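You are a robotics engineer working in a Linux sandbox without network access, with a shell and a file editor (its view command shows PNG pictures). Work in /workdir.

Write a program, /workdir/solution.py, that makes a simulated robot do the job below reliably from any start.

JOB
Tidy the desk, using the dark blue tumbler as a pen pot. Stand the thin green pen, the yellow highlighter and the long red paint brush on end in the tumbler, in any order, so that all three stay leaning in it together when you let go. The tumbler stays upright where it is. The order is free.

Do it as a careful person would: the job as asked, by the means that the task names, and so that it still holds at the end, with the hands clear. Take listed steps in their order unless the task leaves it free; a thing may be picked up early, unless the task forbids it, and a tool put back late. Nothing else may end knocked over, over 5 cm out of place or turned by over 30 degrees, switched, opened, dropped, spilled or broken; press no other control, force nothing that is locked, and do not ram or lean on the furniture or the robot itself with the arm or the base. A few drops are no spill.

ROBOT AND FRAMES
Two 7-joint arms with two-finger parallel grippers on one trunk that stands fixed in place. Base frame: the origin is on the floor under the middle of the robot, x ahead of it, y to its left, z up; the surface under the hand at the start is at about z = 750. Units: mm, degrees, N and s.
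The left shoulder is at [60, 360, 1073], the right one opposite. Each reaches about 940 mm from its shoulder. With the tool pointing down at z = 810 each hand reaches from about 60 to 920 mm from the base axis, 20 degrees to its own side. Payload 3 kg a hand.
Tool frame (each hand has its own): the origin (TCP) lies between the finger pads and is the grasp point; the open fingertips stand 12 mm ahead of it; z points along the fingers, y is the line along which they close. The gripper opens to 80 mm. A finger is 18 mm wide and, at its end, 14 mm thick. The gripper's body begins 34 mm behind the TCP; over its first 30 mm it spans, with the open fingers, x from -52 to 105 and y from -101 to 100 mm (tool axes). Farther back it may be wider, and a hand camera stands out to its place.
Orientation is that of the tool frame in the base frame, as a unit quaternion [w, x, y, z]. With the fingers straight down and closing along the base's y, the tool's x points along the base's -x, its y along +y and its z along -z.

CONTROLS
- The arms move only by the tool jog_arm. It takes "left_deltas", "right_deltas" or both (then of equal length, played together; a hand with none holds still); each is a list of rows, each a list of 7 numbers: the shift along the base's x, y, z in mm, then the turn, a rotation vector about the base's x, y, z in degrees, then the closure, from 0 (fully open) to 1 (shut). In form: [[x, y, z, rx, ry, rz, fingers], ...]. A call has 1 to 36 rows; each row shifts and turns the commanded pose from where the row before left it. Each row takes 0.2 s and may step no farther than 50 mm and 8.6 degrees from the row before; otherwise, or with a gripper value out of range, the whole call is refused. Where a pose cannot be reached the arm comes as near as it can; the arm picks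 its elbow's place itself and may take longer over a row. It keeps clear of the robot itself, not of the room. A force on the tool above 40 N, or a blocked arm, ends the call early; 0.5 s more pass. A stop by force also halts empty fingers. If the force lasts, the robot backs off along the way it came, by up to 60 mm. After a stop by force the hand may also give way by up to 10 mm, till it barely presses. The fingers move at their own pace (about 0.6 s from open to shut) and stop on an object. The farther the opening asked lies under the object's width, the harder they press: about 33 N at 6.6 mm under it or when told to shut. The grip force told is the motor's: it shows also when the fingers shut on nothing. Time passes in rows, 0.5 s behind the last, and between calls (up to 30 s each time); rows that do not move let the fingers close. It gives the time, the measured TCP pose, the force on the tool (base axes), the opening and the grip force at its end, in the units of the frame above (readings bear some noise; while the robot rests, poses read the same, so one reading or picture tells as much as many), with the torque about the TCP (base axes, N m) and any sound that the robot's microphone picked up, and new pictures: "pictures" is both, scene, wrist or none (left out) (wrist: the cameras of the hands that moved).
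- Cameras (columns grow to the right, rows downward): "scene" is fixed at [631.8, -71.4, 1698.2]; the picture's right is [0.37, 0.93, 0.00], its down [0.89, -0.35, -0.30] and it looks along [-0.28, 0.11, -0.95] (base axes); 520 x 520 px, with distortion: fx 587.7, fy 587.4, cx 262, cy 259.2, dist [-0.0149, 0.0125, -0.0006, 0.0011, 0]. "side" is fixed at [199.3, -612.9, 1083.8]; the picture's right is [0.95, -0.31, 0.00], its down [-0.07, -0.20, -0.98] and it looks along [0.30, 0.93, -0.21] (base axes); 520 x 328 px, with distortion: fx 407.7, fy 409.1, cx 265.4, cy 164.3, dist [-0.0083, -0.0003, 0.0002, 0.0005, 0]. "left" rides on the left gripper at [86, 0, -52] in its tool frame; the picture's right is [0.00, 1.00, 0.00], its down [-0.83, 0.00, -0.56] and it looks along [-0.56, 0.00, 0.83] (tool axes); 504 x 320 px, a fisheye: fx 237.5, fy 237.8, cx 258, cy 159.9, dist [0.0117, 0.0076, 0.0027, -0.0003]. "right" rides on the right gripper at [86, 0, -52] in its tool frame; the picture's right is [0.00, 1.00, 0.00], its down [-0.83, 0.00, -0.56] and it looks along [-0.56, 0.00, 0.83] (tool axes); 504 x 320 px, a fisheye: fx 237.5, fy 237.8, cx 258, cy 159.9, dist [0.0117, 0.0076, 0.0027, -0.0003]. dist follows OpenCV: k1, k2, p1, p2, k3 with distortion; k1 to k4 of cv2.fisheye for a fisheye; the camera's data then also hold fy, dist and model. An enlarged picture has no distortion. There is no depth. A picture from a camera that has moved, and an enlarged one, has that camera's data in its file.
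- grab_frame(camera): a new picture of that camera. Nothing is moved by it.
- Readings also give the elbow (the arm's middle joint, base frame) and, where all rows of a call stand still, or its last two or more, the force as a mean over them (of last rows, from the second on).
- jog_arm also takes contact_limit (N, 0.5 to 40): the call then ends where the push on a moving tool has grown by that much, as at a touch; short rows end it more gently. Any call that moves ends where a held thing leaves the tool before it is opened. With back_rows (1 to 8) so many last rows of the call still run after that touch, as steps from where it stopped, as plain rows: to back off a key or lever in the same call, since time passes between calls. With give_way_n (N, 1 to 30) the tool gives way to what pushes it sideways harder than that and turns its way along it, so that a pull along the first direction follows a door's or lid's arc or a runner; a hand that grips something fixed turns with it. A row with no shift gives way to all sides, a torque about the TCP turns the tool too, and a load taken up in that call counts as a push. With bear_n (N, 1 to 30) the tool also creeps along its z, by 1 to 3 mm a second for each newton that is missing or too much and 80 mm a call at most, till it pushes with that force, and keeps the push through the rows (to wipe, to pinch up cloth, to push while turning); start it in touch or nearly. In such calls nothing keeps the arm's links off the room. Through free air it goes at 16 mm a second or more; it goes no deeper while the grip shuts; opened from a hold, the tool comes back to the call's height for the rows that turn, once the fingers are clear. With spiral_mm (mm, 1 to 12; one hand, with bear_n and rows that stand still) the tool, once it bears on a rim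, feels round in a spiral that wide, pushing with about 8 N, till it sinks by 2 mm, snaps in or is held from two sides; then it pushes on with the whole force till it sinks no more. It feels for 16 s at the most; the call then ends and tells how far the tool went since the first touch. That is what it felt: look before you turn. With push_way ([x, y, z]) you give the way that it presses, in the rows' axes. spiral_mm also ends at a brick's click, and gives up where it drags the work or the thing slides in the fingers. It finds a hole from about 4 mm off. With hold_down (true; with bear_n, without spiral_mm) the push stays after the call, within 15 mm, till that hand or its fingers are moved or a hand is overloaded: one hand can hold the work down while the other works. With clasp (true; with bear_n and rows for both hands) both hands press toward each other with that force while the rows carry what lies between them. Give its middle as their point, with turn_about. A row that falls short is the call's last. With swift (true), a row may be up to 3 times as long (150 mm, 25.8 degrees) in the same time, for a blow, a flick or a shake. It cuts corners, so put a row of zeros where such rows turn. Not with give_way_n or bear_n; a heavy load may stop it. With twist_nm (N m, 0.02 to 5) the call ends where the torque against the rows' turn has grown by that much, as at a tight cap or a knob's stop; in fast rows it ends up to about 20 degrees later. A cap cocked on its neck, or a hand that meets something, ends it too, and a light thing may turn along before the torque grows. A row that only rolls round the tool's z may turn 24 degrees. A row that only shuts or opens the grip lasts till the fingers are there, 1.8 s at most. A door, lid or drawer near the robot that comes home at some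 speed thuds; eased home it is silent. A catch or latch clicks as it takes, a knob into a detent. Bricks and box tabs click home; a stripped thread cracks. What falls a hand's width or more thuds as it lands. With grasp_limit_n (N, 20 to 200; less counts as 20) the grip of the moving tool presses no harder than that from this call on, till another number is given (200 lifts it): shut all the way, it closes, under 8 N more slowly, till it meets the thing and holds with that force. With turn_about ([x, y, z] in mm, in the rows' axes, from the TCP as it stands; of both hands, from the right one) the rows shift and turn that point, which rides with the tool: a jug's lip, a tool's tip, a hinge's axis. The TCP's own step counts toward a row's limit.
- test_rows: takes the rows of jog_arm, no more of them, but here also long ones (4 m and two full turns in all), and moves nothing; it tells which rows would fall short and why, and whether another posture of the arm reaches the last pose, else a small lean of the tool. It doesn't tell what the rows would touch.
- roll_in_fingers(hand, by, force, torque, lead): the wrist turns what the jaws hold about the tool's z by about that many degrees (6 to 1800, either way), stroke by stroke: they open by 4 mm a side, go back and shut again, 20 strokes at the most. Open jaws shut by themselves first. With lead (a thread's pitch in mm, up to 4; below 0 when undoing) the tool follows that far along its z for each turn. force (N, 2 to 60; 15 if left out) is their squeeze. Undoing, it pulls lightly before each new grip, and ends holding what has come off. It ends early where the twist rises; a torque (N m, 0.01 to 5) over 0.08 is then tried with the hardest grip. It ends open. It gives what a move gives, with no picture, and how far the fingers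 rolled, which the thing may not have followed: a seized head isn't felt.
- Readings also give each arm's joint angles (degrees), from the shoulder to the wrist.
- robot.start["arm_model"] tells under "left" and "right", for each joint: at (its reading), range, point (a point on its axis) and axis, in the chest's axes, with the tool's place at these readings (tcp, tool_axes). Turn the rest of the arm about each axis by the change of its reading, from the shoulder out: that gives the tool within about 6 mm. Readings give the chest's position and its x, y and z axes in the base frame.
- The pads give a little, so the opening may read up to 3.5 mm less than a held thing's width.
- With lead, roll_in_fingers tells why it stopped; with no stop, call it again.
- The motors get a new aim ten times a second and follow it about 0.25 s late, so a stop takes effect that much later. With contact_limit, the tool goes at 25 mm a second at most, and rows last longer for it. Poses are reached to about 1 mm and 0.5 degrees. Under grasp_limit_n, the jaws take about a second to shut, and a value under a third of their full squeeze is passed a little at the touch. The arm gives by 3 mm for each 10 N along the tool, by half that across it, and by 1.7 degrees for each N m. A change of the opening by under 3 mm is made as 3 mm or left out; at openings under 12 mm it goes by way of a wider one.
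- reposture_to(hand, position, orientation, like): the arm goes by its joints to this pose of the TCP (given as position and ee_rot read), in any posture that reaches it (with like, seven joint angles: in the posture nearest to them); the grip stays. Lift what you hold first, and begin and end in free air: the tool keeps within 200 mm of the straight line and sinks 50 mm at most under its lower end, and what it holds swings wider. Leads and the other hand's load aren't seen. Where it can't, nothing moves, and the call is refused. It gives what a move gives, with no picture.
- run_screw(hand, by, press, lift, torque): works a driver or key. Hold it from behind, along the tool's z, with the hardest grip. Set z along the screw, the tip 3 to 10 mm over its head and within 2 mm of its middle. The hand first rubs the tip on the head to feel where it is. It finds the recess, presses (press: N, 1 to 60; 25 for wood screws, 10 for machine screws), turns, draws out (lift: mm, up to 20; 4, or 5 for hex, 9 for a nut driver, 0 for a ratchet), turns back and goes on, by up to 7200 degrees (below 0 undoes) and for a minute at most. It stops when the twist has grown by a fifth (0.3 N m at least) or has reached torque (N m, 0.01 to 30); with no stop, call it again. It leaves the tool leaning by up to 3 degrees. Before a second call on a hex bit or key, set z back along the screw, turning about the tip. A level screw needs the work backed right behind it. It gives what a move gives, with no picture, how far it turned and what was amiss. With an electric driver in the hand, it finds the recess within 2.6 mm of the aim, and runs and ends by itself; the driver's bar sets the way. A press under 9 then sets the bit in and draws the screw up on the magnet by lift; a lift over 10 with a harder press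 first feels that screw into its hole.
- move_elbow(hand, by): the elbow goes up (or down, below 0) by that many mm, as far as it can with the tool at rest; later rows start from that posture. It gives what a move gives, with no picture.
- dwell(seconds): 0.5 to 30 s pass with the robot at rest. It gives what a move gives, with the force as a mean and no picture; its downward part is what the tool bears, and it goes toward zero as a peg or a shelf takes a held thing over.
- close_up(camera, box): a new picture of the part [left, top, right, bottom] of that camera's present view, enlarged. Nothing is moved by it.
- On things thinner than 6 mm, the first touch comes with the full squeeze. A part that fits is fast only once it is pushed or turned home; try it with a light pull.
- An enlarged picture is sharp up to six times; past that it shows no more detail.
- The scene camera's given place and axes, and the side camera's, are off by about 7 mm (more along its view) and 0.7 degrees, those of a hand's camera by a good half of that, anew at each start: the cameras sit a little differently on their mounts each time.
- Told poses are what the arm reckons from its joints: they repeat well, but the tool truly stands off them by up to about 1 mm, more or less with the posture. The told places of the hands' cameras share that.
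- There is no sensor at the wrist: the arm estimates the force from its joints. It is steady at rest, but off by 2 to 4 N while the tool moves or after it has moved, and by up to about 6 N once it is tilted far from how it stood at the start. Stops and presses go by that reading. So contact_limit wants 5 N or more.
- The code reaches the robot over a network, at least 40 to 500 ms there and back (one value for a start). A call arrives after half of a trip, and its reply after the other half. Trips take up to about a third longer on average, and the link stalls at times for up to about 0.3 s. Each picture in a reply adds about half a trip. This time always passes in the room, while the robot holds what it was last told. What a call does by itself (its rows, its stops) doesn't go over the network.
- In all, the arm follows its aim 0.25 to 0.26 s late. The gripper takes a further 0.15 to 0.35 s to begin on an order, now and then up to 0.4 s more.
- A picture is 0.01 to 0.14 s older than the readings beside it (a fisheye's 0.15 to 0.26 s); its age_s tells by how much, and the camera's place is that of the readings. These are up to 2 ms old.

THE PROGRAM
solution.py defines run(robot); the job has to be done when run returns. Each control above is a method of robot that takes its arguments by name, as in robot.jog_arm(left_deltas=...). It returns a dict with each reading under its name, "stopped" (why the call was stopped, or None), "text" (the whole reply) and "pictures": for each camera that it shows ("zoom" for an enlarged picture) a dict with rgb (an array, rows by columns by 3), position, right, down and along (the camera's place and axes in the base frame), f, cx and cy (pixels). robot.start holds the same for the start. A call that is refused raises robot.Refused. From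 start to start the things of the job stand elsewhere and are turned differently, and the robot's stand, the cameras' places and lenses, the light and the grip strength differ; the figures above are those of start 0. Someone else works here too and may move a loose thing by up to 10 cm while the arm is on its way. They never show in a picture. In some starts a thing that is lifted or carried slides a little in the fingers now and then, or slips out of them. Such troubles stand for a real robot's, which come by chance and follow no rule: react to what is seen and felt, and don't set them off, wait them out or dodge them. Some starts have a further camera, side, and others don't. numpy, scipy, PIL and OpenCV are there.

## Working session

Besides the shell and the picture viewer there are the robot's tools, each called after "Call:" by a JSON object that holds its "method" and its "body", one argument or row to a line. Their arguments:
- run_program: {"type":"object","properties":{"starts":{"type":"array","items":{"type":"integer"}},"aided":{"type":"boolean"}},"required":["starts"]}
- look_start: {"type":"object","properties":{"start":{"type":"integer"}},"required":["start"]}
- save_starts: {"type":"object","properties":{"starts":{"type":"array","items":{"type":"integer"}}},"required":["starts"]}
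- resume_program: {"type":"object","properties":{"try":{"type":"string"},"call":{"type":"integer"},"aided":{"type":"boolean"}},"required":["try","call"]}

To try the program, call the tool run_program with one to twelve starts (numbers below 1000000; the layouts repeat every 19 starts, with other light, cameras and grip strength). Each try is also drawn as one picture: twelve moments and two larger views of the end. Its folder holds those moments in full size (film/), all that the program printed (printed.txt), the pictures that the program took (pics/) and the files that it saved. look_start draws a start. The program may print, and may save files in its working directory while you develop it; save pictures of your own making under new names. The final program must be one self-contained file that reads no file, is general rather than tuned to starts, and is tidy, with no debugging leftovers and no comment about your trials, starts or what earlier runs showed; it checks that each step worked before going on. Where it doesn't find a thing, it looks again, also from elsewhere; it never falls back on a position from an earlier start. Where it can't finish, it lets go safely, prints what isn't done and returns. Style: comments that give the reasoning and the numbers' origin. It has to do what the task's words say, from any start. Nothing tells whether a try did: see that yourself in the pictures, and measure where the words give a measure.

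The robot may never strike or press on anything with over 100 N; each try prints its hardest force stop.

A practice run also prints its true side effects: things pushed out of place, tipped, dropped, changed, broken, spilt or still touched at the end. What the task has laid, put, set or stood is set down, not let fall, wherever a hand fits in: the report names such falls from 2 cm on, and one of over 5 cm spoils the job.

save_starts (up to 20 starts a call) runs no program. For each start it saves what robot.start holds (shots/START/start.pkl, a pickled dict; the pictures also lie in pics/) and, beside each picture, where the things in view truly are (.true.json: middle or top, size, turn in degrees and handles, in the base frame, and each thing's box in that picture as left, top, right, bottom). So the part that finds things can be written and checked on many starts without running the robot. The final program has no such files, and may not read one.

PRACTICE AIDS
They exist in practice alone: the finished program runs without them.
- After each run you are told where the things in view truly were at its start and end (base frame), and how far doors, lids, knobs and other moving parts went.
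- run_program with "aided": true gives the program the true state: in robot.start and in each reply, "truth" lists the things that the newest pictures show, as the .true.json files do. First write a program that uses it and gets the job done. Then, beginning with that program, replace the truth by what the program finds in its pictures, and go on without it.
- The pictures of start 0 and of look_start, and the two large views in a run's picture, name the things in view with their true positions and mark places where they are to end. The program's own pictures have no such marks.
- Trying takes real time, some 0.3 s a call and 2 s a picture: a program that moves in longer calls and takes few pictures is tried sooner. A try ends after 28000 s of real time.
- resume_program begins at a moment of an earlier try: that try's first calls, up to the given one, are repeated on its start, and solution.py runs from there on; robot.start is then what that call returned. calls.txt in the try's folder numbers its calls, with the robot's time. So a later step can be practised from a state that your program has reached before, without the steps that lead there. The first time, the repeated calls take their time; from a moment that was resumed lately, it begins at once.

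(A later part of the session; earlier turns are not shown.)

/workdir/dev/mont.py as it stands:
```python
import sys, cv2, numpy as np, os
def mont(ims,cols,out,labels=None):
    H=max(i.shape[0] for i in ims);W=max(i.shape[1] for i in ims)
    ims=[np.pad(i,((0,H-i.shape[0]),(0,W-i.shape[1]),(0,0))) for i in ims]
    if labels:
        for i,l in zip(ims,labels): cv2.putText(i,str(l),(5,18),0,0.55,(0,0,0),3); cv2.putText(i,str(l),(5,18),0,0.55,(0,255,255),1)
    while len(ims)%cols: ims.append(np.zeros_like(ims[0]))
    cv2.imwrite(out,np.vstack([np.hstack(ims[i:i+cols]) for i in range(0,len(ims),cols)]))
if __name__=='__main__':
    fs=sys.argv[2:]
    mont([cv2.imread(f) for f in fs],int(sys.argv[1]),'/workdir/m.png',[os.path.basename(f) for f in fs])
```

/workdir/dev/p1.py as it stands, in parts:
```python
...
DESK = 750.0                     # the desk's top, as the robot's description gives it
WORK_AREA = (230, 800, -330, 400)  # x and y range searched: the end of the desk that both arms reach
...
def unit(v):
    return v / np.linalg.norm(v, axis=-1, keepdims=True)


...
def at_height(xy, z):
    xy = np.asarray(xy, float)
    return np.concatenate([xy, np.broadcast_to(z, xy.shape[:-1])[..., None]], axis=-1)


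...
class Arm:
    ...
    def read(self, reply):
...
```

View /workdir/m.png

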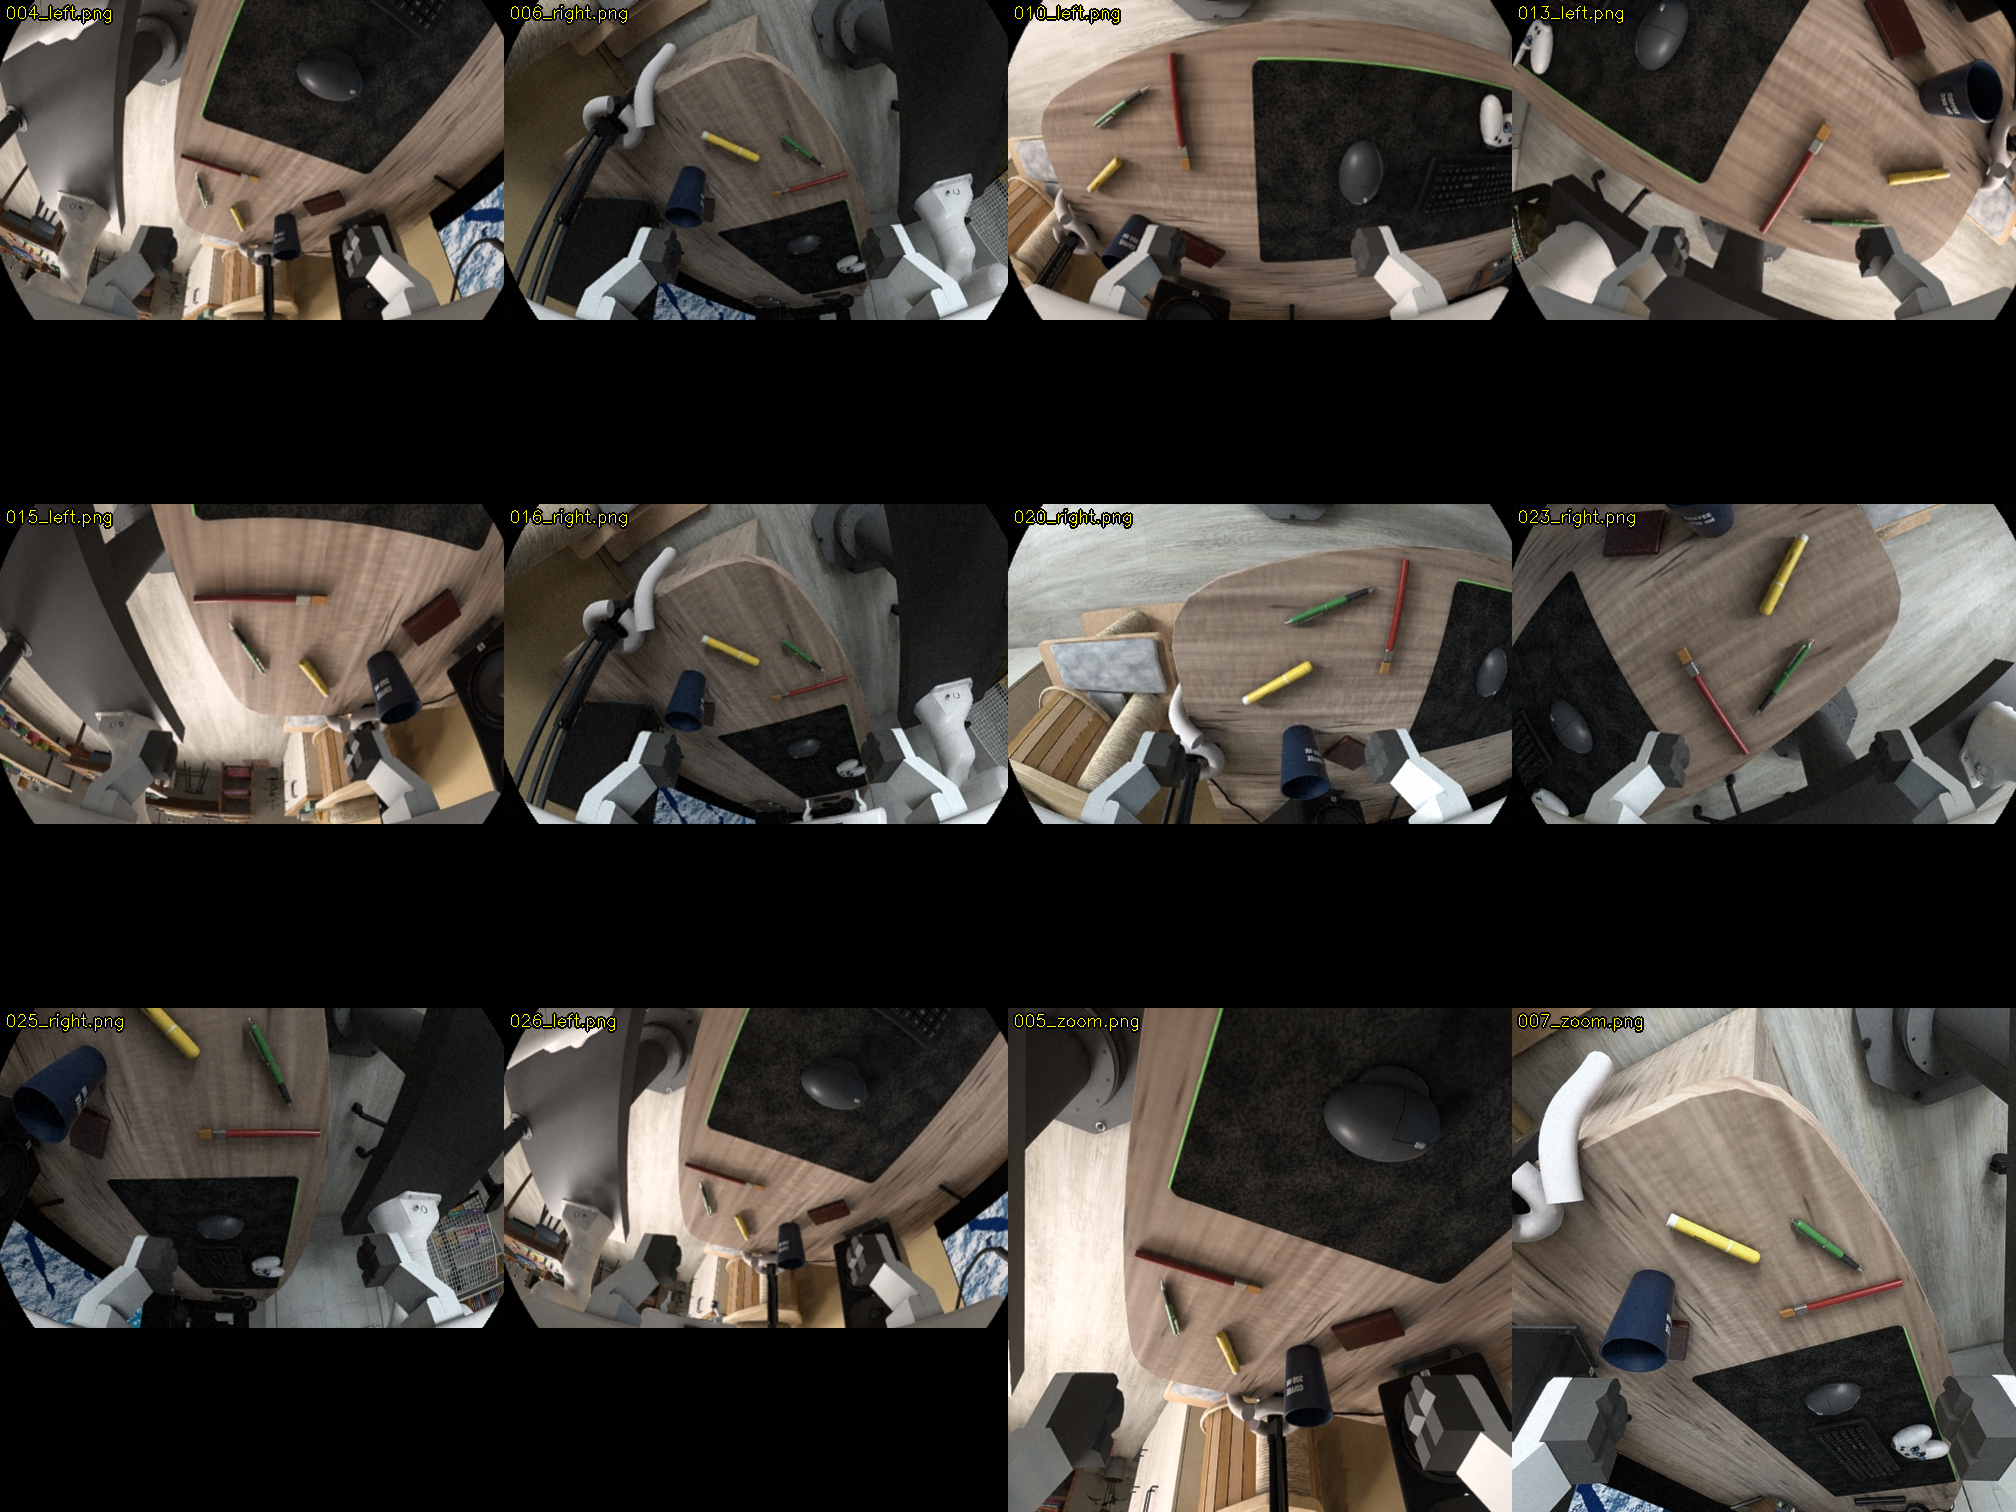

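```bash
cd /workdir; cat > dev/p2.py <<'E'


# ---------------------------------------------------------------- pictures

class View:
    """A picture and its camera. `mount` corrects the told camera: a shift (mm) and a turn (degrees) in its own axes."""

    def __init__(self, camera, picture, mount=np.zeros(6)):
        self.camera, self.picture = camera, picture
        self.rgb = picture["rgb"]
        told = Rotation.from_matrix(np.array([picture["right"], picture["down"], picture["along"]], float).T)
        self.origin = picture["position"] + told.apply(mount[:3])
        self.axes = (told * Rotation.from_rotvec(mount[3:], degrees=True)).as_matrix()
        self.focal = np.array([picture["f"], picture.get("fy", picture["f"])])
        self.centre = np.array([picture["cx"], picture["cy"]])

    def pixels(self, points):
        local = (points - self.origin) @ self.axes
        off_axis = np.hypot(local[..., 0], local[..., 1]) + 1e-9
        angle = np.arctan2(off_axis, local[..., 2])
        if self.picture.get("model") == "fisheye":
            radius = angle * np.polyval([*self.picture["dist"][::-1], 1], angle ** 2)
        else:  # only enlarged pictures, which have no distortion
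            radius = np.tan(np.minimum(angle, 1.5))
        return local[..., :2] * (radius / off_axis)[..., None] * self.focal + self.centre

    def sample(self, image, points):
        """The image's values where the points show; NaN outside the picture."""
        where = self.pixels(points).astype(np.float32)
        flat = where.reshape(-1, where.shape[-2], 2)
        values = cv2.remap(image, flat, None, cv2.INTER_LINEAR, borderValue=(np.nan,) * 4)
        return values.reshape(where.shape[:-1] + image.shape[2:])

    def on_level(self, seen_as, told_view, z):
        """Where the sight lines that `told_view` takes to these points truly meet the height z."""
        rays = (seen_as - told_view.origin) @ told_view.axes @ self.axes.T
        return self.origin + rays * ((z - self.origin[2]) / rays[:, 2])[:, None]


def desk_points(z, step=1.0):
    x0, x1, y0, y1 = WORK_AREA
    return at_height(np.stack(np.meshgrid(np.arange(x0, x1, step), np.arange(y0, y1, step), indexing="ij"), axis=-1), z)


def desk_grain(view):
    """The wood's grain as a map of the desk (1 mm a pixel), and where that map is usable."""
    points = desk_points(DESK)
    rgb = view.sample(view.rgb.astype(np.float32), points)
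    red, blue = rgb[..., 0], rgb[..., 2]
    steep = unit(view.origin - points)[..., 2] > 0.45
    wood = steep & (red > 30) & (red < 250) & (red > blue) & (red < 2 * blue)
    light = np.log(np.nan_to_num(rgb.mean(axis=-1), nan=100) + 10)
    return cv2.GaussianBlur(light, (0, 0), 1.2) - cv2.GaussianBlur(light, (0, 0), 6), wood


def grain_matches(first, second, reach):
    """Pairs of desk points at which two grain maps show the same patch of wood."""
    (grain_a, wood_a), (grain_b, wood_b) = first, second
    half, pairs = 20, []
    usable = cv2.blur((wood_a & wood_b).astype(np.float32), (2 * half + 9,) * 2) > 0.97
    edge = half + reach
    for i, j in itertools.product(range(edge, usable.shape[0] - edge, 25), range(edge, usable.shape[1] - edge, 25)):
        if not usable[i, j]:
            continue
        fit = cv2.matchTemplate(grain_b[i - edge:i + edge + 1, j - edge:j + edge + 1],
                                grain_a[i - half:i + half + 1, j - half:j + half + 1], cv2.TM_CCOEFF_NORMED)
        u, v = np.unravel_index(fit.argmax(), fit.shape)
        if fit[u, v] > 0.65 and 0 < u < 2 * reach and 0 < v < 2 * reach:
            fine = [(line[0] - line[2]) / (2 * (line[0] - 2 * line[1] + line[2]) - 1e-9)  # the top of a parabola
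                    for line in (fit[u - 1:u + 2, v], fit[u, v - 1:v + 2])]
            pairs.append(((i, j), (i + u - reach + fine[0], j + v - reach + fine[1])))
    return at_height(np.reshape(pairs, (-1, 2, 2)) + (WORK_AREA[0], WORK_AREA[2]), DESK)


def calibrate(views):
    """The hand cameras' mount errors (some 4 mm and 0.4 degrees), from the wood grain seen from several sides."""
    prior = np.tile([4, 4, 4, 0.5, 0.5, 0.5], 2)
    errors = np.zeros(12)

    def corrected(values):
        return [View(v.camera, v.picture, values[:6] if v.camera == "left" else values[6:]) for v in views]

    for reach in (18, 5):
        used = corrected(errors)
        grains = [desk_grain(view) for view in used]
        matches = [(a, b, grain_matches(grains[a], grains[b], reach)) for a, b in itertools.combinations(range(len(used)), 2)]

        def misfit(values):
            now = corrected(values)
            apart = [now[a].on_level(pairs[:, 0], used[a], DESK) - now[b].on_level(pairs[:, 1], used[b], DESK)
                     for a, b, pairs in matches]
            return np.r_[np.vstack(apart)[:, :2].ravel(), values / prior]

        errors = least_squares(misfit, errors, loss="soft_l1").x
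        errors = least_squares(misfit, errors, loss="cauchy", f_scale=0.7).x
    left_over = np.abs(misfit(errors)[:-12])
    return {"left": errors[:6], "right": errors[6:]}, len(left_over) // 2, np.median(left_over)
E
cat > dev/ld.py <<'E'
import pickle,sys,time,glob,os
sys.path.insert(0,'/workdir/dev')
from mont import mont
def load(d):
    import cv2
    log=pickle.load(open(d+'/log.pkl','rb'))
    for n,k,rep in log:
        for p in rep.get('pictures',{}).values():
            if p['rgb'].ndim<3: p['rgb']=cv2.imdecode(p['rgb'],1)
    return log
def truth(log):
    T={}
    for n,k,rep in log:
        for t in rep.get('truth',[]): T[t['name']]=t
    return T
def views_of(log,View,mounts=None):
    out=[]
    for n,k,rep in log[1:]:
        if n in('grab_frame','close_up') and k['camera'] in('left','right'):
            p=list(rep['pictures'].values())[0]
            out.append(View(k['camera'],p,*([mounts[k['camera']]] if mounts else [])))
    return out
E
cat > dev/a6.py <<'E'
exec(open('/workdir/dev/ld.py').read())
exec(open('/workdir/dev/p1.py').read()+open('/workdir/dev/p2.py').read())
np.set_printoptions(precision=2,suppress=True,linewidth=150)
M={}
for s in range(12):
    log=load(f'/workdir/runs/004_start{s}'); V=views_of(log,View); V=[V[i] for i in(0,2,4,5,6,8,9,10)]
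    t=time.time(); m,n,e=calibrate(V); print(s,m['left'],m['right'],n,round(e,2),round(time.time()-t,1)); M[s]=m
pickle.dump(M,open('/workdir/dev/mounts.pkl','wb'))
E
python3 dev/a6.py
```

```text
0 [2.16 1.17 0.85 0.36 0.6  0.12] [ 0.77 -0.95  5.46 -0.18  0.71 -0.38] 3476 0.83 5.0
1 [ 0.84  3.16  1.79 -0.08  0.14  0.23] [ 0.75 -1.47 -4.73 -0.27 -0.1  -0.17] 3609 0.5 4.2
2 [ 0.58 -0.27  0.82 -0.15  0.21  0.05] [ 2.44  4.84 -3.27 -0.13  0.14 -0.15] 2995 0.6 3.3
3 [ 0.74 -3.62  1.11 -0.55  0.49 -0.11] [-4.03  3.09 -7.66 -0.07 -0.51  0.08] 2629 0.81 3.4
4 [-3.65 -0.11 11.07 -0.15 -0.33  0.01] [ 3.53  2.03 -5.71 -0.05 -0.08 -0.4 ] 2958 0.64 3.6
5 [-3.59  1.03  0.26 -0.14 -0.05  0.46] [ 0.89  3.82  7.68 -0.12  0.05  0.45] 3421 0.83 4.2
6 [-2.25 -1.64  5.64 -0.62  0.32  0.28] [ 6.65  2.18  2.85  0.2  -0.02 -0.4 ] 2656 0.73 3.5
7 [ 3.05 -5.63 -6.11  0.25  0.03 -0.15] [-0.5   2.24  2.94  0.05  0.24 -0.07] 3762 0.67 5.0
8 [-0.3  -1.44  1.72 -0.14 -0.1  -0.44] [-4.53  3.    8.67  0.04  0.37  0.16] 3058 0.49 4.0
9 [-2.36  0.42  3.73  0.21 -0.21  0.3 ] [8.15 1.47 1.8  0.   0.6  0.05] 2867 0.71 4.4
10 [-0.96 -1.75  0.03 -0.15  0.13  0.09] [ 0.55  0.78 -5.11 -0.49 -0.22  0.25] 2408 0.77 3.9
11 [ 1.14 -1.72  0.08 -0.21  0.51 -0.15] [ 1.38 -1.84 -2.54 -0.1   0.1   0.22] 3155 0.55 4.3
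```

```bash
cd /workdir && ls && ls dev && cat dev/p1.py
```

```text
dev
m.png
m_left.png
m_right.png
m_scene.png
m_side.png
pics
runs
shots
solution.py
start0
tab.py
a1.py
a2.py
a3.py
a4.py
a5.py
a6.py
base.py
cam.py
e1.py
e2.py
e3.py
kin.py
ld.py
mont.py
mounts.pkl
p1.py
p2.py
rec.py
"""Stand a pen, a highlighter and a paint brush on end in a tumbler.

Each of the three (a "rod" below) is pinched near one end with the hand leaning back along it, so that a
turn of the wrist stands it up with the hand still above it. It is then lowered along a free line into the
tumbler until its foot touches the floor, and let go. One arm works at a time. The other waits at its home
pose, from where its camera watches the tumbler and how the rod sits in the fingers.

Units are mm, degrees and N. A pose is (x, y, z, yaw, roll, pitch): the TCP, and turns about z, x and y of a
hand that points straight down with its camera toward the robot. Yaw is not wrapped, so it also tells which
way round the wrist is wound.
"""
import itertools
from collections import namedtuple

import cv2
import numpy as np
from scipy.optimize import least_squares, minimize
from scipy.spatial.transform import Rotation

# ---------------------------------------------------------------- sizes of the things and of the robot

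DESK = 750.0                     # the desk's top, as the robot's description gives it
WORK_AREA = (230, 800, -330, 400)  # x and y range searched: the end of the desk that both arms reach

# The tumbler is a cone, 115 high, 80 across at the rim and 62 at the base; its floor lies 7 above the desk.
RIM, FLOOR = DESK + 115, DESK + 7
RIM_RADIUS, BASE_RADIUS, WALL = 40.0, 31.0, 3.0

# A rod runs from its tail to its head (the highlighter's white end, the pen's point, the brush's bristles).
# `paint` is the stretch in the rod's own colour, measured from the tail. `holds` lists the ways to hold it:
# (head down?, distance from the foot to the pinch, cost). The pinch has to stay at or above the rim, 108 over
# the floor, and should leave some length beyond it. A brush is kept bristles up unless nothing else works.
Kind = namedtuple("Kind", "name length radius paint holds")
HIGHLIGHTER = Kind("highlighter", 122, 8.5, (0, 114), ((True, 106, 0), (False, 106, 0), (True, 111, 4), (False, 111, 4)))
PEN = Kind("pen", 142, 5.0, (8, 92), ((True, 120, 0), (False, 118, 0)))
BRUSH = Kind("paint brush", 183, 6.0, (0, 141), ((False, 132, 0), (False, 150, 6), (True, 150, 60)))
KINDS = (HIGHLIGHTER, PEN, BRUSH)  # shortest first: the fingers then stay above what is already in the tumbler

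UP = np.array([0.0, 0.0, 1.0])
HAND_DOWN = np.diag([-1.0, 1.0, -1.0])
FULL_OPENING = 80.0

# Home: high beside the work area, short of the microphone boom, the camera looking across the desk.
HOME = {"left": np.array([385.0, 370, 1075, -66, 0, -10]), "right": np.array([385.0, -270, 1075, 66, 0, -10])}


class Trouble(Exception):
    """A step did not work; the message says what was seen or felt."""


# ---------------------------------------------------------------- geometry

def unit(v):
    return v / np.linalg.norm(v, axis=-1, keepdims=True)


def grid(*values):
    """All combinations of the values, one in each row."""
    return np.array(list(itertools.product(*values)), float)


def ring(radius, count):
    angle = np.linspace(0, 2 * np.pi, count, endpoint=False)
    return radius * np.c_[np.cos(angle), np.sin(angle)]


def at_height(xy, z):
    xy = np.asarray(xy, float)
    return np.concatenate([xy, np.broadcast_to(z, xy.shape[:-1])[..., None]], axis=-1)


def tool_axes(pose):
    return Rotation.from_euler("ZXY", np.asarray(pose)[..., 3:], degrees=True).as_matrix() @ HAND_DOWN


def from_tool(poses, points):
    """Where points of the tool frame lie at each of the poses: an array of poses by points by 3."""
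    poses = np.atleast_2d(poses)
    return poses[:, None, :3] + np.einsum("nab,mb->nma", tool_axes(poses), points)


def to_tool(pose, points):
    return (points - pose[:3]) @ tool_axes(pose)


def shifted(pose, shift):
    moved = np.array(pose, float)
    moved[..., :3] += shift
    return moved


def steps(waypoints, mm=28.0, degrees=6.0):
    """The poses after the first waypoint, in steps well within a row's limits (50 mm, 8.6 degrees)."""
    poses = []
    for a, b in zip(waypoints, waypoints[1:]):
        turn = np.hypot(np.abs(b - a)[3:5].sum(), b[5] - a[5])
        count = int(np.ceil(max(np.linalg.norm(b[:3] - a[:3]) / mm, turn / degrees, 1)))
        poses.extend(np.linspace(a, b, count + 1)[1:])
    return np.array(poses)


def segment_distance(points, a, b):
    along = b - a
    share = np.clip((points - a) @ along / max(along @ along, 1e-9), 0, 1)
    return np.linalg.norm(points - a - share[..., None] * along, axis=-1)


def balls_at(centres, radius):
    """Rows of (x, y, z, radius): everything that moves is modelled as such balls."""
    centres = np.asarray(centres, float)
    return np.concatenate([centres, np.full(centres.shape[:-1] + (1,), float(radius))], axis=-1)


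def hand_balls(opening):
    """The hand in its tool frame, as measured in pictures; fine at the fingers, which enter the tumbler."""
    gap = opening / 2
    pads = balls_at(grid((-6.5, 6.5), (gap + 3, gap + 11.5), (9, 1.5, -6)), 3)
    flare = balls_at([(x, gap + y, z) for x in (-5.5, 5.5) for y, z in ((13, -14), (18, -22), (21, -30))], 5)
    finger = np.vstack([pads, flare])
    return np.vstack([
        finger, finger * (1, -1, 1, 1),
        balls_at(grid((-13, 13), np.linspace(-93, 93, 14), (-43,)), 9),      # the body's front edges
        balls_at(grid((0,), np.linspace(-80, 80, 7), (-62, -94)), 25),       # the body
        balls_at(grid((-44,), (-9, 9), (-56, -67, -78)), 9),                 # the block on its back
        balls_at([(95, 0, -68)], 23),                                        # the camera
        balls_at([(72, 0, -78), (55, 0, -86), (38, 0, -92)], 11),            # its stalk
        balls_at([(0, 0, -135)], 50),                                        # the last link
        balls_at([(45, 45, -130), (45, -45, -130), (62, 62, -130), (62, -62, -130)], 28),  # its handle, either side
    ])


class Rod(namedtuple("Rod", "kind foot top")):
    """A rod's axis. On the desk `foot` is its tail; in the hand (tool frame) it is the end that goes down."""

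    @property
    def middle(self):
        return (self.foot + self.top) / 2

    @property
    def way(self):
        return unit(self.top - self.foot)

    def balls(self):
        inset = self.kind.radius * self.way
        return balls_at(np.linspace(self.foot + inset, self.top - inset, 16), self.kind.radius)


class World:
    """What a moving arm has to keep clear of, as last seen."""

    def __init__(self):
        self.tumbler = None   # (x, y) of its axis
        self.lying = {}       # kind: Rod on the desk
        self.standing = {}    # kind: Rod in the tumbler
        self.fixtures = []    # capsules (end, end, radius) round the boom and its neighbours
        self.clutter = []     # capsules round other things on the desk

    def gap(self, balls, without=None, hollow=False):
        """Least distance from each set of balls (..., n, 4) to the things; the desk's top is not counted."""
        centres = balls[..., :3]
        rods = [r for r in (*self.lying.values(), *self.standing.values()) if r.kind is not without]
        capsules = self.fixtures + self.clutter + [(r.foot + r.kind.radius * r.way, r.top - r.kind.radius / 2 * r.way,
                                                    r.kind.radius) for r in rods]
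        distance = capsule_distance(balls, capsules)
        if self.tumbler is not None:
            section = np.stack([np.linalg.norm(centres[..., :2] - self.tumbler, axis=-1), centres[..., 2]], axis=-1)
            rim = np.array([RIM_RADIUS - WALL / 2, RIM - WALL / 2])
            shell = segment_distance(section, np.array([BASE_RADIUS - WALL / 2, DESK]), rim) - WALL / 2
            if not hollow:
                shell = np.where(section[..., 0] < rim[0], section[..., 1] - RIM, shell)
            distance = np.minimum(distance, shell)
        return (distance - balls[..., 3]).min(axis=-1)


def capsule_distance(balls, capsules, reach=60.0):
    """Distance from the balls' centres to the nearest capsule; those far from all the balls are skipped."""
    centres = balls[..., :3]
    flat = centres.reshape(-1, 3)
    margin = balls[..., 3].max() + reach
    low, high = flat.min(axis=0) - margin, flat.max(axis=0) + margin
    distance = np.full(centres.shape[:-1], margin)
    for a, b, radius in capsules:
        if (np.minimum(a, b) - radius < high).all() and (np.maximum(a, b) + radius > low).all():
            distance = np.minimum(distance, segment_distance(centres, a, b) - radius)
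    return distance


def fixtures_round(post):
    """Capsules round the microphone boom and the furniture by it, from the found foot of its post."""
    parts = (
        ((0, 0, 0), (0, 25, 505), 32),           # the post
        ((0, 25, 505), (0, 556, 490), 40),       # the boom, across the desk
        ((0, 580, 480), (0, 740, 370), 95),      # the microphone in its mount
        ((0, 5, -15), (0, 5, -15), 72),          # the sock knotted round the post
        ((-75, 25, 28), (-95, -25, 5), 22),      # its end, over the desk's edge
        ((238, 261, 0), (238, 261, 260), 148),   # the speaker
        ((330, 450, 250), (330, 1100, 250), 150),  # the monitor
        ((190, -290, 0), (190, -290, 330), 240),   # the cat tree beside the desk
    )
    origin = at_height(post, DESK)
    return [(origin + a, origin + b, radius) for a, b, radius in parts]


# ---------------------------------------------------------------- an arm

class Arm:
    """One arm: its readings, a model of its joints, and its moves."""

    def __init__(self, robot, side):
        self.robot, self.side = robot, side
        model = robot.start["arm_model"][side]
        chest, origin = np.array(robot.start["chest axes"], float).T, np.array(robot.start["chest position"], float)
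        self.zero, self.limits = np.radians(model["at"]), np.radians(model["range"])
        self.points = np.array(model["point"]) @ chest.T + origin
        self.axes = unit(np.array(model["axis"]) @ chest.T)
        self.tcp, self.tool = chest @ model["tcp"] + origin, chest @ np.array(model["tool_axes"]).T
        self.cross = np.array([np.cross(np.eye(3), axis) for axis in self.axes])
        self.pose = np.zeros(6)
        self.closure = 0.0
        self.read(robot.start)

    def read(self, reply):
        w, x, y, z = reply[f"{self.side}_ee_rot"]
        turn = Rotation.from_quat([x, y, z, w]) * Rotation.from_matrix(HAND_DOWN)
        yaw, roll, pitch = turn.as_euler("ZXY", degrees=True)
        yaw += 360 * round((self.pose[3] - yaw) / 360)
        self.pose = np.array([*reply[f"{self.side}_position"], yaw, roll, pitch])
        self.joints = np.radians(reply[f"{self.side}_joint angles"])
        self.opening = reply[f"{self.side}_opening"]
        self.force = np.array(reply[f"{self.side}_force"], float)

    def chain(self, joints):
        """Each joint's point and axis, the TCP and the tool's axes at these joint angles."""
        change = (joints - self.zero)[:, None, None]
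        turns = np.eye(3) + np.sin(change) * self.cross + (1 - np.cos(change)) * self.cross @ self.cross
        turn, shift, points, axes = np.eye(3), np.zeros(3), [], []
        for point, axis, own in zip(self.points, self.axes, turns):
            points.append(turn @ point + shift)
            axes.append(turn @ axis)
            turn = turn @ own
            shift = points[-1] - turn @ point
        return np.array(points), np.array(axes), turn @ self.tcp + shift, turn @ self.tool

    def follow(self, joints, poses):
        """The joint angles along the poses, or None if a joint nears its end or the arm a dead point.

        jog_arm moves the joints as little as it can, so least-norm steps foretell its postures."""
        track = []
        for pose, wanted in zip(poses, tool_axes(poses)):
            before = joints
            for _ in range(2):
                points, axes, tcp, tool = self.chain(joints)
                error = np.r_[(pose[:3] - tcp) / 1000, cv2.Rodrigues(wanted @ tool.T)[0][:, 0]]
                jacobian = np.c_[np.cross(axes, tcp - points) / 1000, axes].T
                joints = joints + jacobian.T @ np.linalg.solve(jacobian @ jacobian.T + 1e-6 * np.eye(6), error)
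            room = np.minimum(joints - self.limits[:, 0], self.limits[:, 1] - joints)
            room_before = np.minimum(before - self.limits[:, 0], self.limits[:, 1] - before)
            if (room < np.minimum(np.radians(5), room_before - 0.01)).any() or np.abs(joints - before).max() > np.radians(18):
                return None
            track.append(joints)
        return np.array(track)

    def link_balls(self, joints):
        """Forearm and wrist. The elbow stays near the shoulder, where there is nothing to hit."""
        points, axes, tcp, tool = self.chain(joints)
        wrist, across = points[4], axes[5]
        back = axes[4] * np.sign(axes[4] @ (points[3] - wrist))
        forearm = [(*(wrist + b * back + side * across), r) for b, side, r in (
            (330, 0, 70), (230, 0, 80), (150, 60, 62), (150, -60, 62), (70, 75, 58), (70, -75, 58), (0, 75, 60),
            (0, -75, 60), (0, 0, 65))]
        head = [(*(tcp + z * tool[:, 2] + side * across), 56) for z, side in ((-245, 0), (-200, 25), (-200, -25))]
        return np.array(forearm + head)

    def column(self):
        """A capsule round the arm's base and shoulder."""
        return at_height(self.points[0, :2], DESK), self.points[0], 115

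    def capsules(self):
        """The whole arm as it stands, as an obstacle for the other one."""
        points, _, tcp, tool = self.chain(self.joints)
        body = tcp - 65 * tool[:, 2]
        return [self.column(), (points[0], points[3], 100), (points[3], points[4], 130),
                (tcp - 110 * tool[:, 2], tcp - 230 * tool[:, 2], 95),
                (body - 65 * tool[:, 1], body + 65 * tool[:, 1], 80), (body, body + 95 * tool[:, 0], 30)]

    def rows(self, poses):
        path = np.vstack([self.pose, poses])
        axes = tool_axes(path)
        turns = Rotation.from_matrix(axes[1:] @ axes[:-1].transpose(0, 2, 1)).as_rotvec(degrees=True)
        return np.c_[np.diff(path[:, :3], axis=0), turns, np.full(len(poses), self.closure)].tolist()

    def jog(self, poses, **options):
        """Run through the poses; gives the reason if the move was stopped."""
        for first in range(0, len(poses), 36):
            part = poses[first:first + 36]
            reply = self.robot.jog_arm(**{f"{self.side}_deltas": self.rows(part)}, **options)
            self.pose[3] = (self.pose[3] + part[-1, 3]) / 2 if reply["stopped"] else part[-1, 3]
            self.read(reply)
            if reply["stopped"]:
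                return reply["stopped"]
        return None

    def move(self, *waypoints, **pace):
        """Go through the waypoints in free air and make sure of having arrived."""
        stopped = self.jog(steps([self.pose, *waypoints], **pace))
        if stopped:
            raise Trouble(stopped)
        miss = np.abs(self.pose - waypoints[-1])
        if miss[:3].max() > 5 or miss[3:].max() > 3:
            raise Trouble(f"the {self.side} hand fell short of its aim")

    def set_jaws(self, opening):
        self.closure = 1 - opening / FULL_OPENING
        self.jog(self.pose[None])
```

```bash
cd /workdir && cat dev/p2.py dev/rec.py dev/ld.py dev/e3.py dev/a6.py dev/mont.py
```

```text
# ---------------------------------------------------------------- pictures

class View:
    """A picture and its camera. `mount` corrects the told camera: a shift (mm) and a turn (degrees) in its own axes."""

    def __init__(self, camera, picture, mount=np.zeros(6)):
        self.camera, self.picture = camera, picture
        self.rgb = picture["rgb"]
        told = Rotation.from_matrix(np.array([picture["right"], picture["down"], picture["along"]], float).T)
        self.origin = picture["position"] + told.apply(mount[:3])
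        self.axes = (told * Rotation.from_rotvec(mount[3:], degrees=True)).as_matrix()
        self.focal = np.array([picture["f"], picture.get("fy", picture["f"])])
        self.centre = np.array([picture["cx"], picture["cy"]])

    def pixels(self, points):
        local = (points - self.origin) @ self.axes
        off_axis = np.hypot(local[..., 0], local[..., 1]) + 1e-9
        angle = np.arctan2(off_axis, local[..., 2])
        if self.picture.get("model") == "fisheye":
            radius = angle * np.polyval([*self.picture["dist"][::-1], 1], angle ** 2)
        else:  # only enlarged pictures, which have no distortion
            radius = np.tan(np.minimum(angle, 1.5))
        return local[..., :2] * (radius / off_axis)[..., None] * self.focal + self.centre

    def sample(self, image, points):
        """The image's values where the points show; NaN outside the picture."""
        where = self.pixels(points).astype(np.float32)
        flat = where.reshape(-1, where.shape[-2], 2)
        values = cv2.remap(image, flat, None, cv2.INTER_LINEAR, borderValue=(np.nan,) * 4)
        return values.reshape(where.shape[:-1] + image.shape[2:])

    def on_level(self, seen_as, told_view, z):
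        """Where the sight lines that `told_view` takes to these points truly meet the height z."""
        rays = (seen_as - told_view.origin) @ told_view.axes @ self.axes.T
        return self.origin + rays * ((z - self.origin[2]) / rays[:, 2])[:, None]


def desk_points(z, step=1.0):
    x0, x1, y0, y1 = WORK_AREA
    return at_height(np.stack(np.meshgrid(np.arange(x0, x1, step), np.arange(y0, y1, step), indexing="ij"), axis=-1), z)


def desk_grain(view):
    """The wood's grain as a map of the desk (1 mm a pixel), and where that map is usable."""
    points = desk_points(DESK)
    rgb = view.sample(view.rgb.astype(np.float32), points)
    red, blue = rgb[..., 0], rgb[..., 2]
    steep = unit(view.origin - points)[..., 2] > 0.45
    wood = steep & (red > 30) & (red < 250) & (red > blue) & (red < 2 * blue)
    light = np.log(np.nan_to_num(rgb.mean(axis=-1), nan=100) + 10)
    return cv2.GaussianBlur(light, (0, 0), 1.2) - cv2.GaussianBlur(light, (0, 0), 6), wood


def grain_matches(first, second, reach):
    """Pairs of desk points at which two grain maps show the same patch of wood."""
    (grain_a, wood_a), (grain_b, wood_b) = first, second
    half, pairs = 20, []
    usable = cv2.blur((wood_a & wood_b).astype(np.float32), (2 * half + 9,) * 2) > 0.97
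    edge = half + reach
    for i, j in itertools.product(range(edge, usable.shape[0] - edge, 25), range(edge, usable.shape[1] - edge, 25)):
        if not usable[i, j]:
            continue
        fit = cv2.matchTemplate(grain_b[i - edge:i + edge + 1, j - edge:j + edge + 1],
                                grain_a[i - half:i + half + 1, j - half:j + half + 1], cv2.TM_CCOEFF_NORMED)
        u, v = np.unravel_index(fit.argmax(), fit.shape)
        if fit[u, v] > 0.65 and 0 < u < 2 * reach and 0 < v < 2 * reach:
            fine = [(line[0] - line[2]) / (2 * (line[0] - 2 * line[1] + line[2]) - 1e-9)  # the top of a parabola
                    for line in (fit[u - 1:u + 2, v], fit[u, v - 1:v + 2])]
            pairs.append(((i, j), (i + u - reach + fine[0], j + v - reach + fine[1])))
    return at_height(np.reshape(pairs, (-1, 2, 2)) + (WORK_AREA[0], WORK_AREA[2]), DESK)


def calibrate(views):
    """The hand cameras' mount errors (some 4 mm and 0.4 degrees), from the wood grain seen from several sides."""
    prior = np.tile([4, 4, 4, 0.5, 0.5, 0.5], 2)
    errors = np.zeros(12)

    def corrected(values):
        return [View(v.camera, v.picture, values[:6] if v.camera == "left" else values[6:]) for v in views]

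    for reach in (18, 5):
        used = corrected(errors)
        grains = [desk_grain(view) for view in used]
        matches = [(a, b, grain_matches(grains[a], grains[b], reach)) for a, b in itertools.combinations(range(len(used)), 2)]

        def misfit(values):
            now = corrected(values)
            apart = [now[a].on_level(pairs[:, 0], used[a], DESK) - now[b].on_level(pairs[:, 1], used[b], DESK)
                     for a, b, pairs in matches]
            return np.r_[np.vstack(apart)[:, :2].ravel(), values / prior]

        errors = least_squares(misfit, errors, loss="soft_l1").x
        errors = least_squares(misfit, errors, loss="cauchy", f_scale=0.7).x
    left_over = np.abs(misfit(errors)[:-12])
    return {"left": errors[:6], "right": errors[6:]}, len(left_over) // 2, np.median(left_over)


# ======== development only: record all replies
import pickle as _pk, time as _tm
class _Rec:
    def __init__(s,r): s._r=r; s.start=r.start; s.Refused=r.Refused; s.log=[('start',{},r.start)]; s.truth={t['name']:t for t in r.start.get('truth',[])}; s.t=0
    def __getattr__(s,n):
        f=getattr(s._r,n)
        def g(**k):
            rep=f(**k); s.log.append((n,k,rep)); s.t=rep.get('time_s',s.t)
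            for t in rep.get('truth',[]): s.truth[t['name']]=t
            if rep.get('stopped'): print(f'   [{len(s.log)-1} t={s.t}] {n}:',rep['stopped'])
            for l in rep['text'].split('\n'):
                if 'sound' in l or 'heard' in l: print(f'   [{len(s.log)-1} t={s.t}]',l)
            return rep
        return g
_run=run
def run(robot):
    r=_Rec(robot); t=_tm.process_time()
    try: _run(r)
    finally:
        print('cpu',round(_tm.process_time()-t,1))
        for n,k,rep in r.log:
            for p in rep.get('pictures',{}).values(): p['rgb']=cv2.imencode('.png',p['rgb'])[1] if p['rgb'].ndim==3 else p['rgb']
        _pk.dump(r.log,open('log.pkl','wb'))
import pickle,sys,time,glob,os
sys.path.insert(0,'/workdir/dev')
from mont import mont
def load(d):
    import cv2
    log=pickle.load(open(d+'/log.pkl','rb'))
    for n,k,rep in log:
        for p in rep.get('pictures',{}).values():
            if p['rgb'].ndim<3: p['rgb']=cv2.imdecode(p['rgb'],1)
    return log
def truth(log):
    T={}
    for n,k,rep in log:
        for t in rep.get('truth',[]): T[t['name']]=t
    return T
def views_of(log,View,mounts=None):
    out=[]
    for n,k,rep in log[1:]:
        if n in('grab_frame','close_up') and k['camera'] in('left','right'):
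            p=list(rep['pictures'].values())[0]
            out.append(View(k['camera'],p,*([mounts[k['camera']]] if mounts else [])))
    return out
SURVEY={'right':[(400,-110,1010,0,0,5),(430,-20,1000,150,0,25),(420,-60,1000,90,0,-15)],
        'left':[(400,210,1010,0,0,5),(430,120,1000,-150,0,25),(420,160,1000,-90,0,-15)]}
def run(robot):
    A={h:Arm(robot,h) for h in('left','right')}
    for h,a in A.items():
        p=a.pose.copy(); p[0]=min(p[0],HOME[h][0]); a.move(p,HOME[h]); print(h,np.degrees(a.joints).round())
    for h,a in A.items():
        robot.grab_frame(camera=h); robot.close_up(camera=h,box=[128,30,388,290])
    robot.grab_frame(camera='scene')
    for h,a in A.items():
        for p in SURVEY[h]:
            p=np.array(p,float); tr=a.follow(a.joints,steps([a.pose,p]))
            if tr is None: print('no way',p); continue
            a.move(p); print(h,np.degrees(tr[-1]).round(),np.degrees(a.joints).round()); robot.grab_frame(camera=h)
        robot.grab_frame(camera='left' if h=='right' else 'right')
        a.move(HOME[h]); print(h,np.degrees(a.joints).round())
exec(open('/workdir/dev/ld.py').read())
exec(open('/workdir/dev/p1.py').read()+open('/workdir/dev/p2.py').read())
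np.set_printoptions(precision=2,suppress=True,linewidth=150)
M={}
for s in range(12):
    log=load(f'/workdir/runs/004_start{s}'); V=views_of(log,View); V=[V[i] for i in(0,2,4,5,6,8,9,10)]
    t=time.time(); m,n,e=calibrate(V); print(s,m['left'],m['right'],n,round(e,2),round(time.time()-t,1)); M[s]=m
pickle.dump(M,open('/workdir/dev/mounts.pkl','wb'))
import sys, cv2, numpy as np, os
def mont(ims,cols,out,labels=None):
    H=max(i.shape[0] for i in ims);W=max(i.shape[1] for i in ims)
    ims=[np.pad(i,((0,H-i.shape[0]),(0,W-i.shape[1]),(0,0))) for i in ims]
    if labels:
        for i,l in zip(ims,labels): cv2.putText(i,str(l),(5,18),0,0.55,(0,0,0),3); cv2.putText(i,str(l),(5,18),0,0.55,(0,255,255),1)
    while len(ims)%cols: ims.append(np.zeros_like(ims[0]))
    cv2.imwrite(out,np.vstack([np.hstack(ims[i:i+cols]) for i in range(0,len(ims),cols)]))
if __name__=='__main__':
    fs=sys.argv[2:]
    mont([cv2.imread(f) for f in fs],int(sys.argv[1]),'/workdir/m.png',[os.path.basename(f) for f in fs])
```

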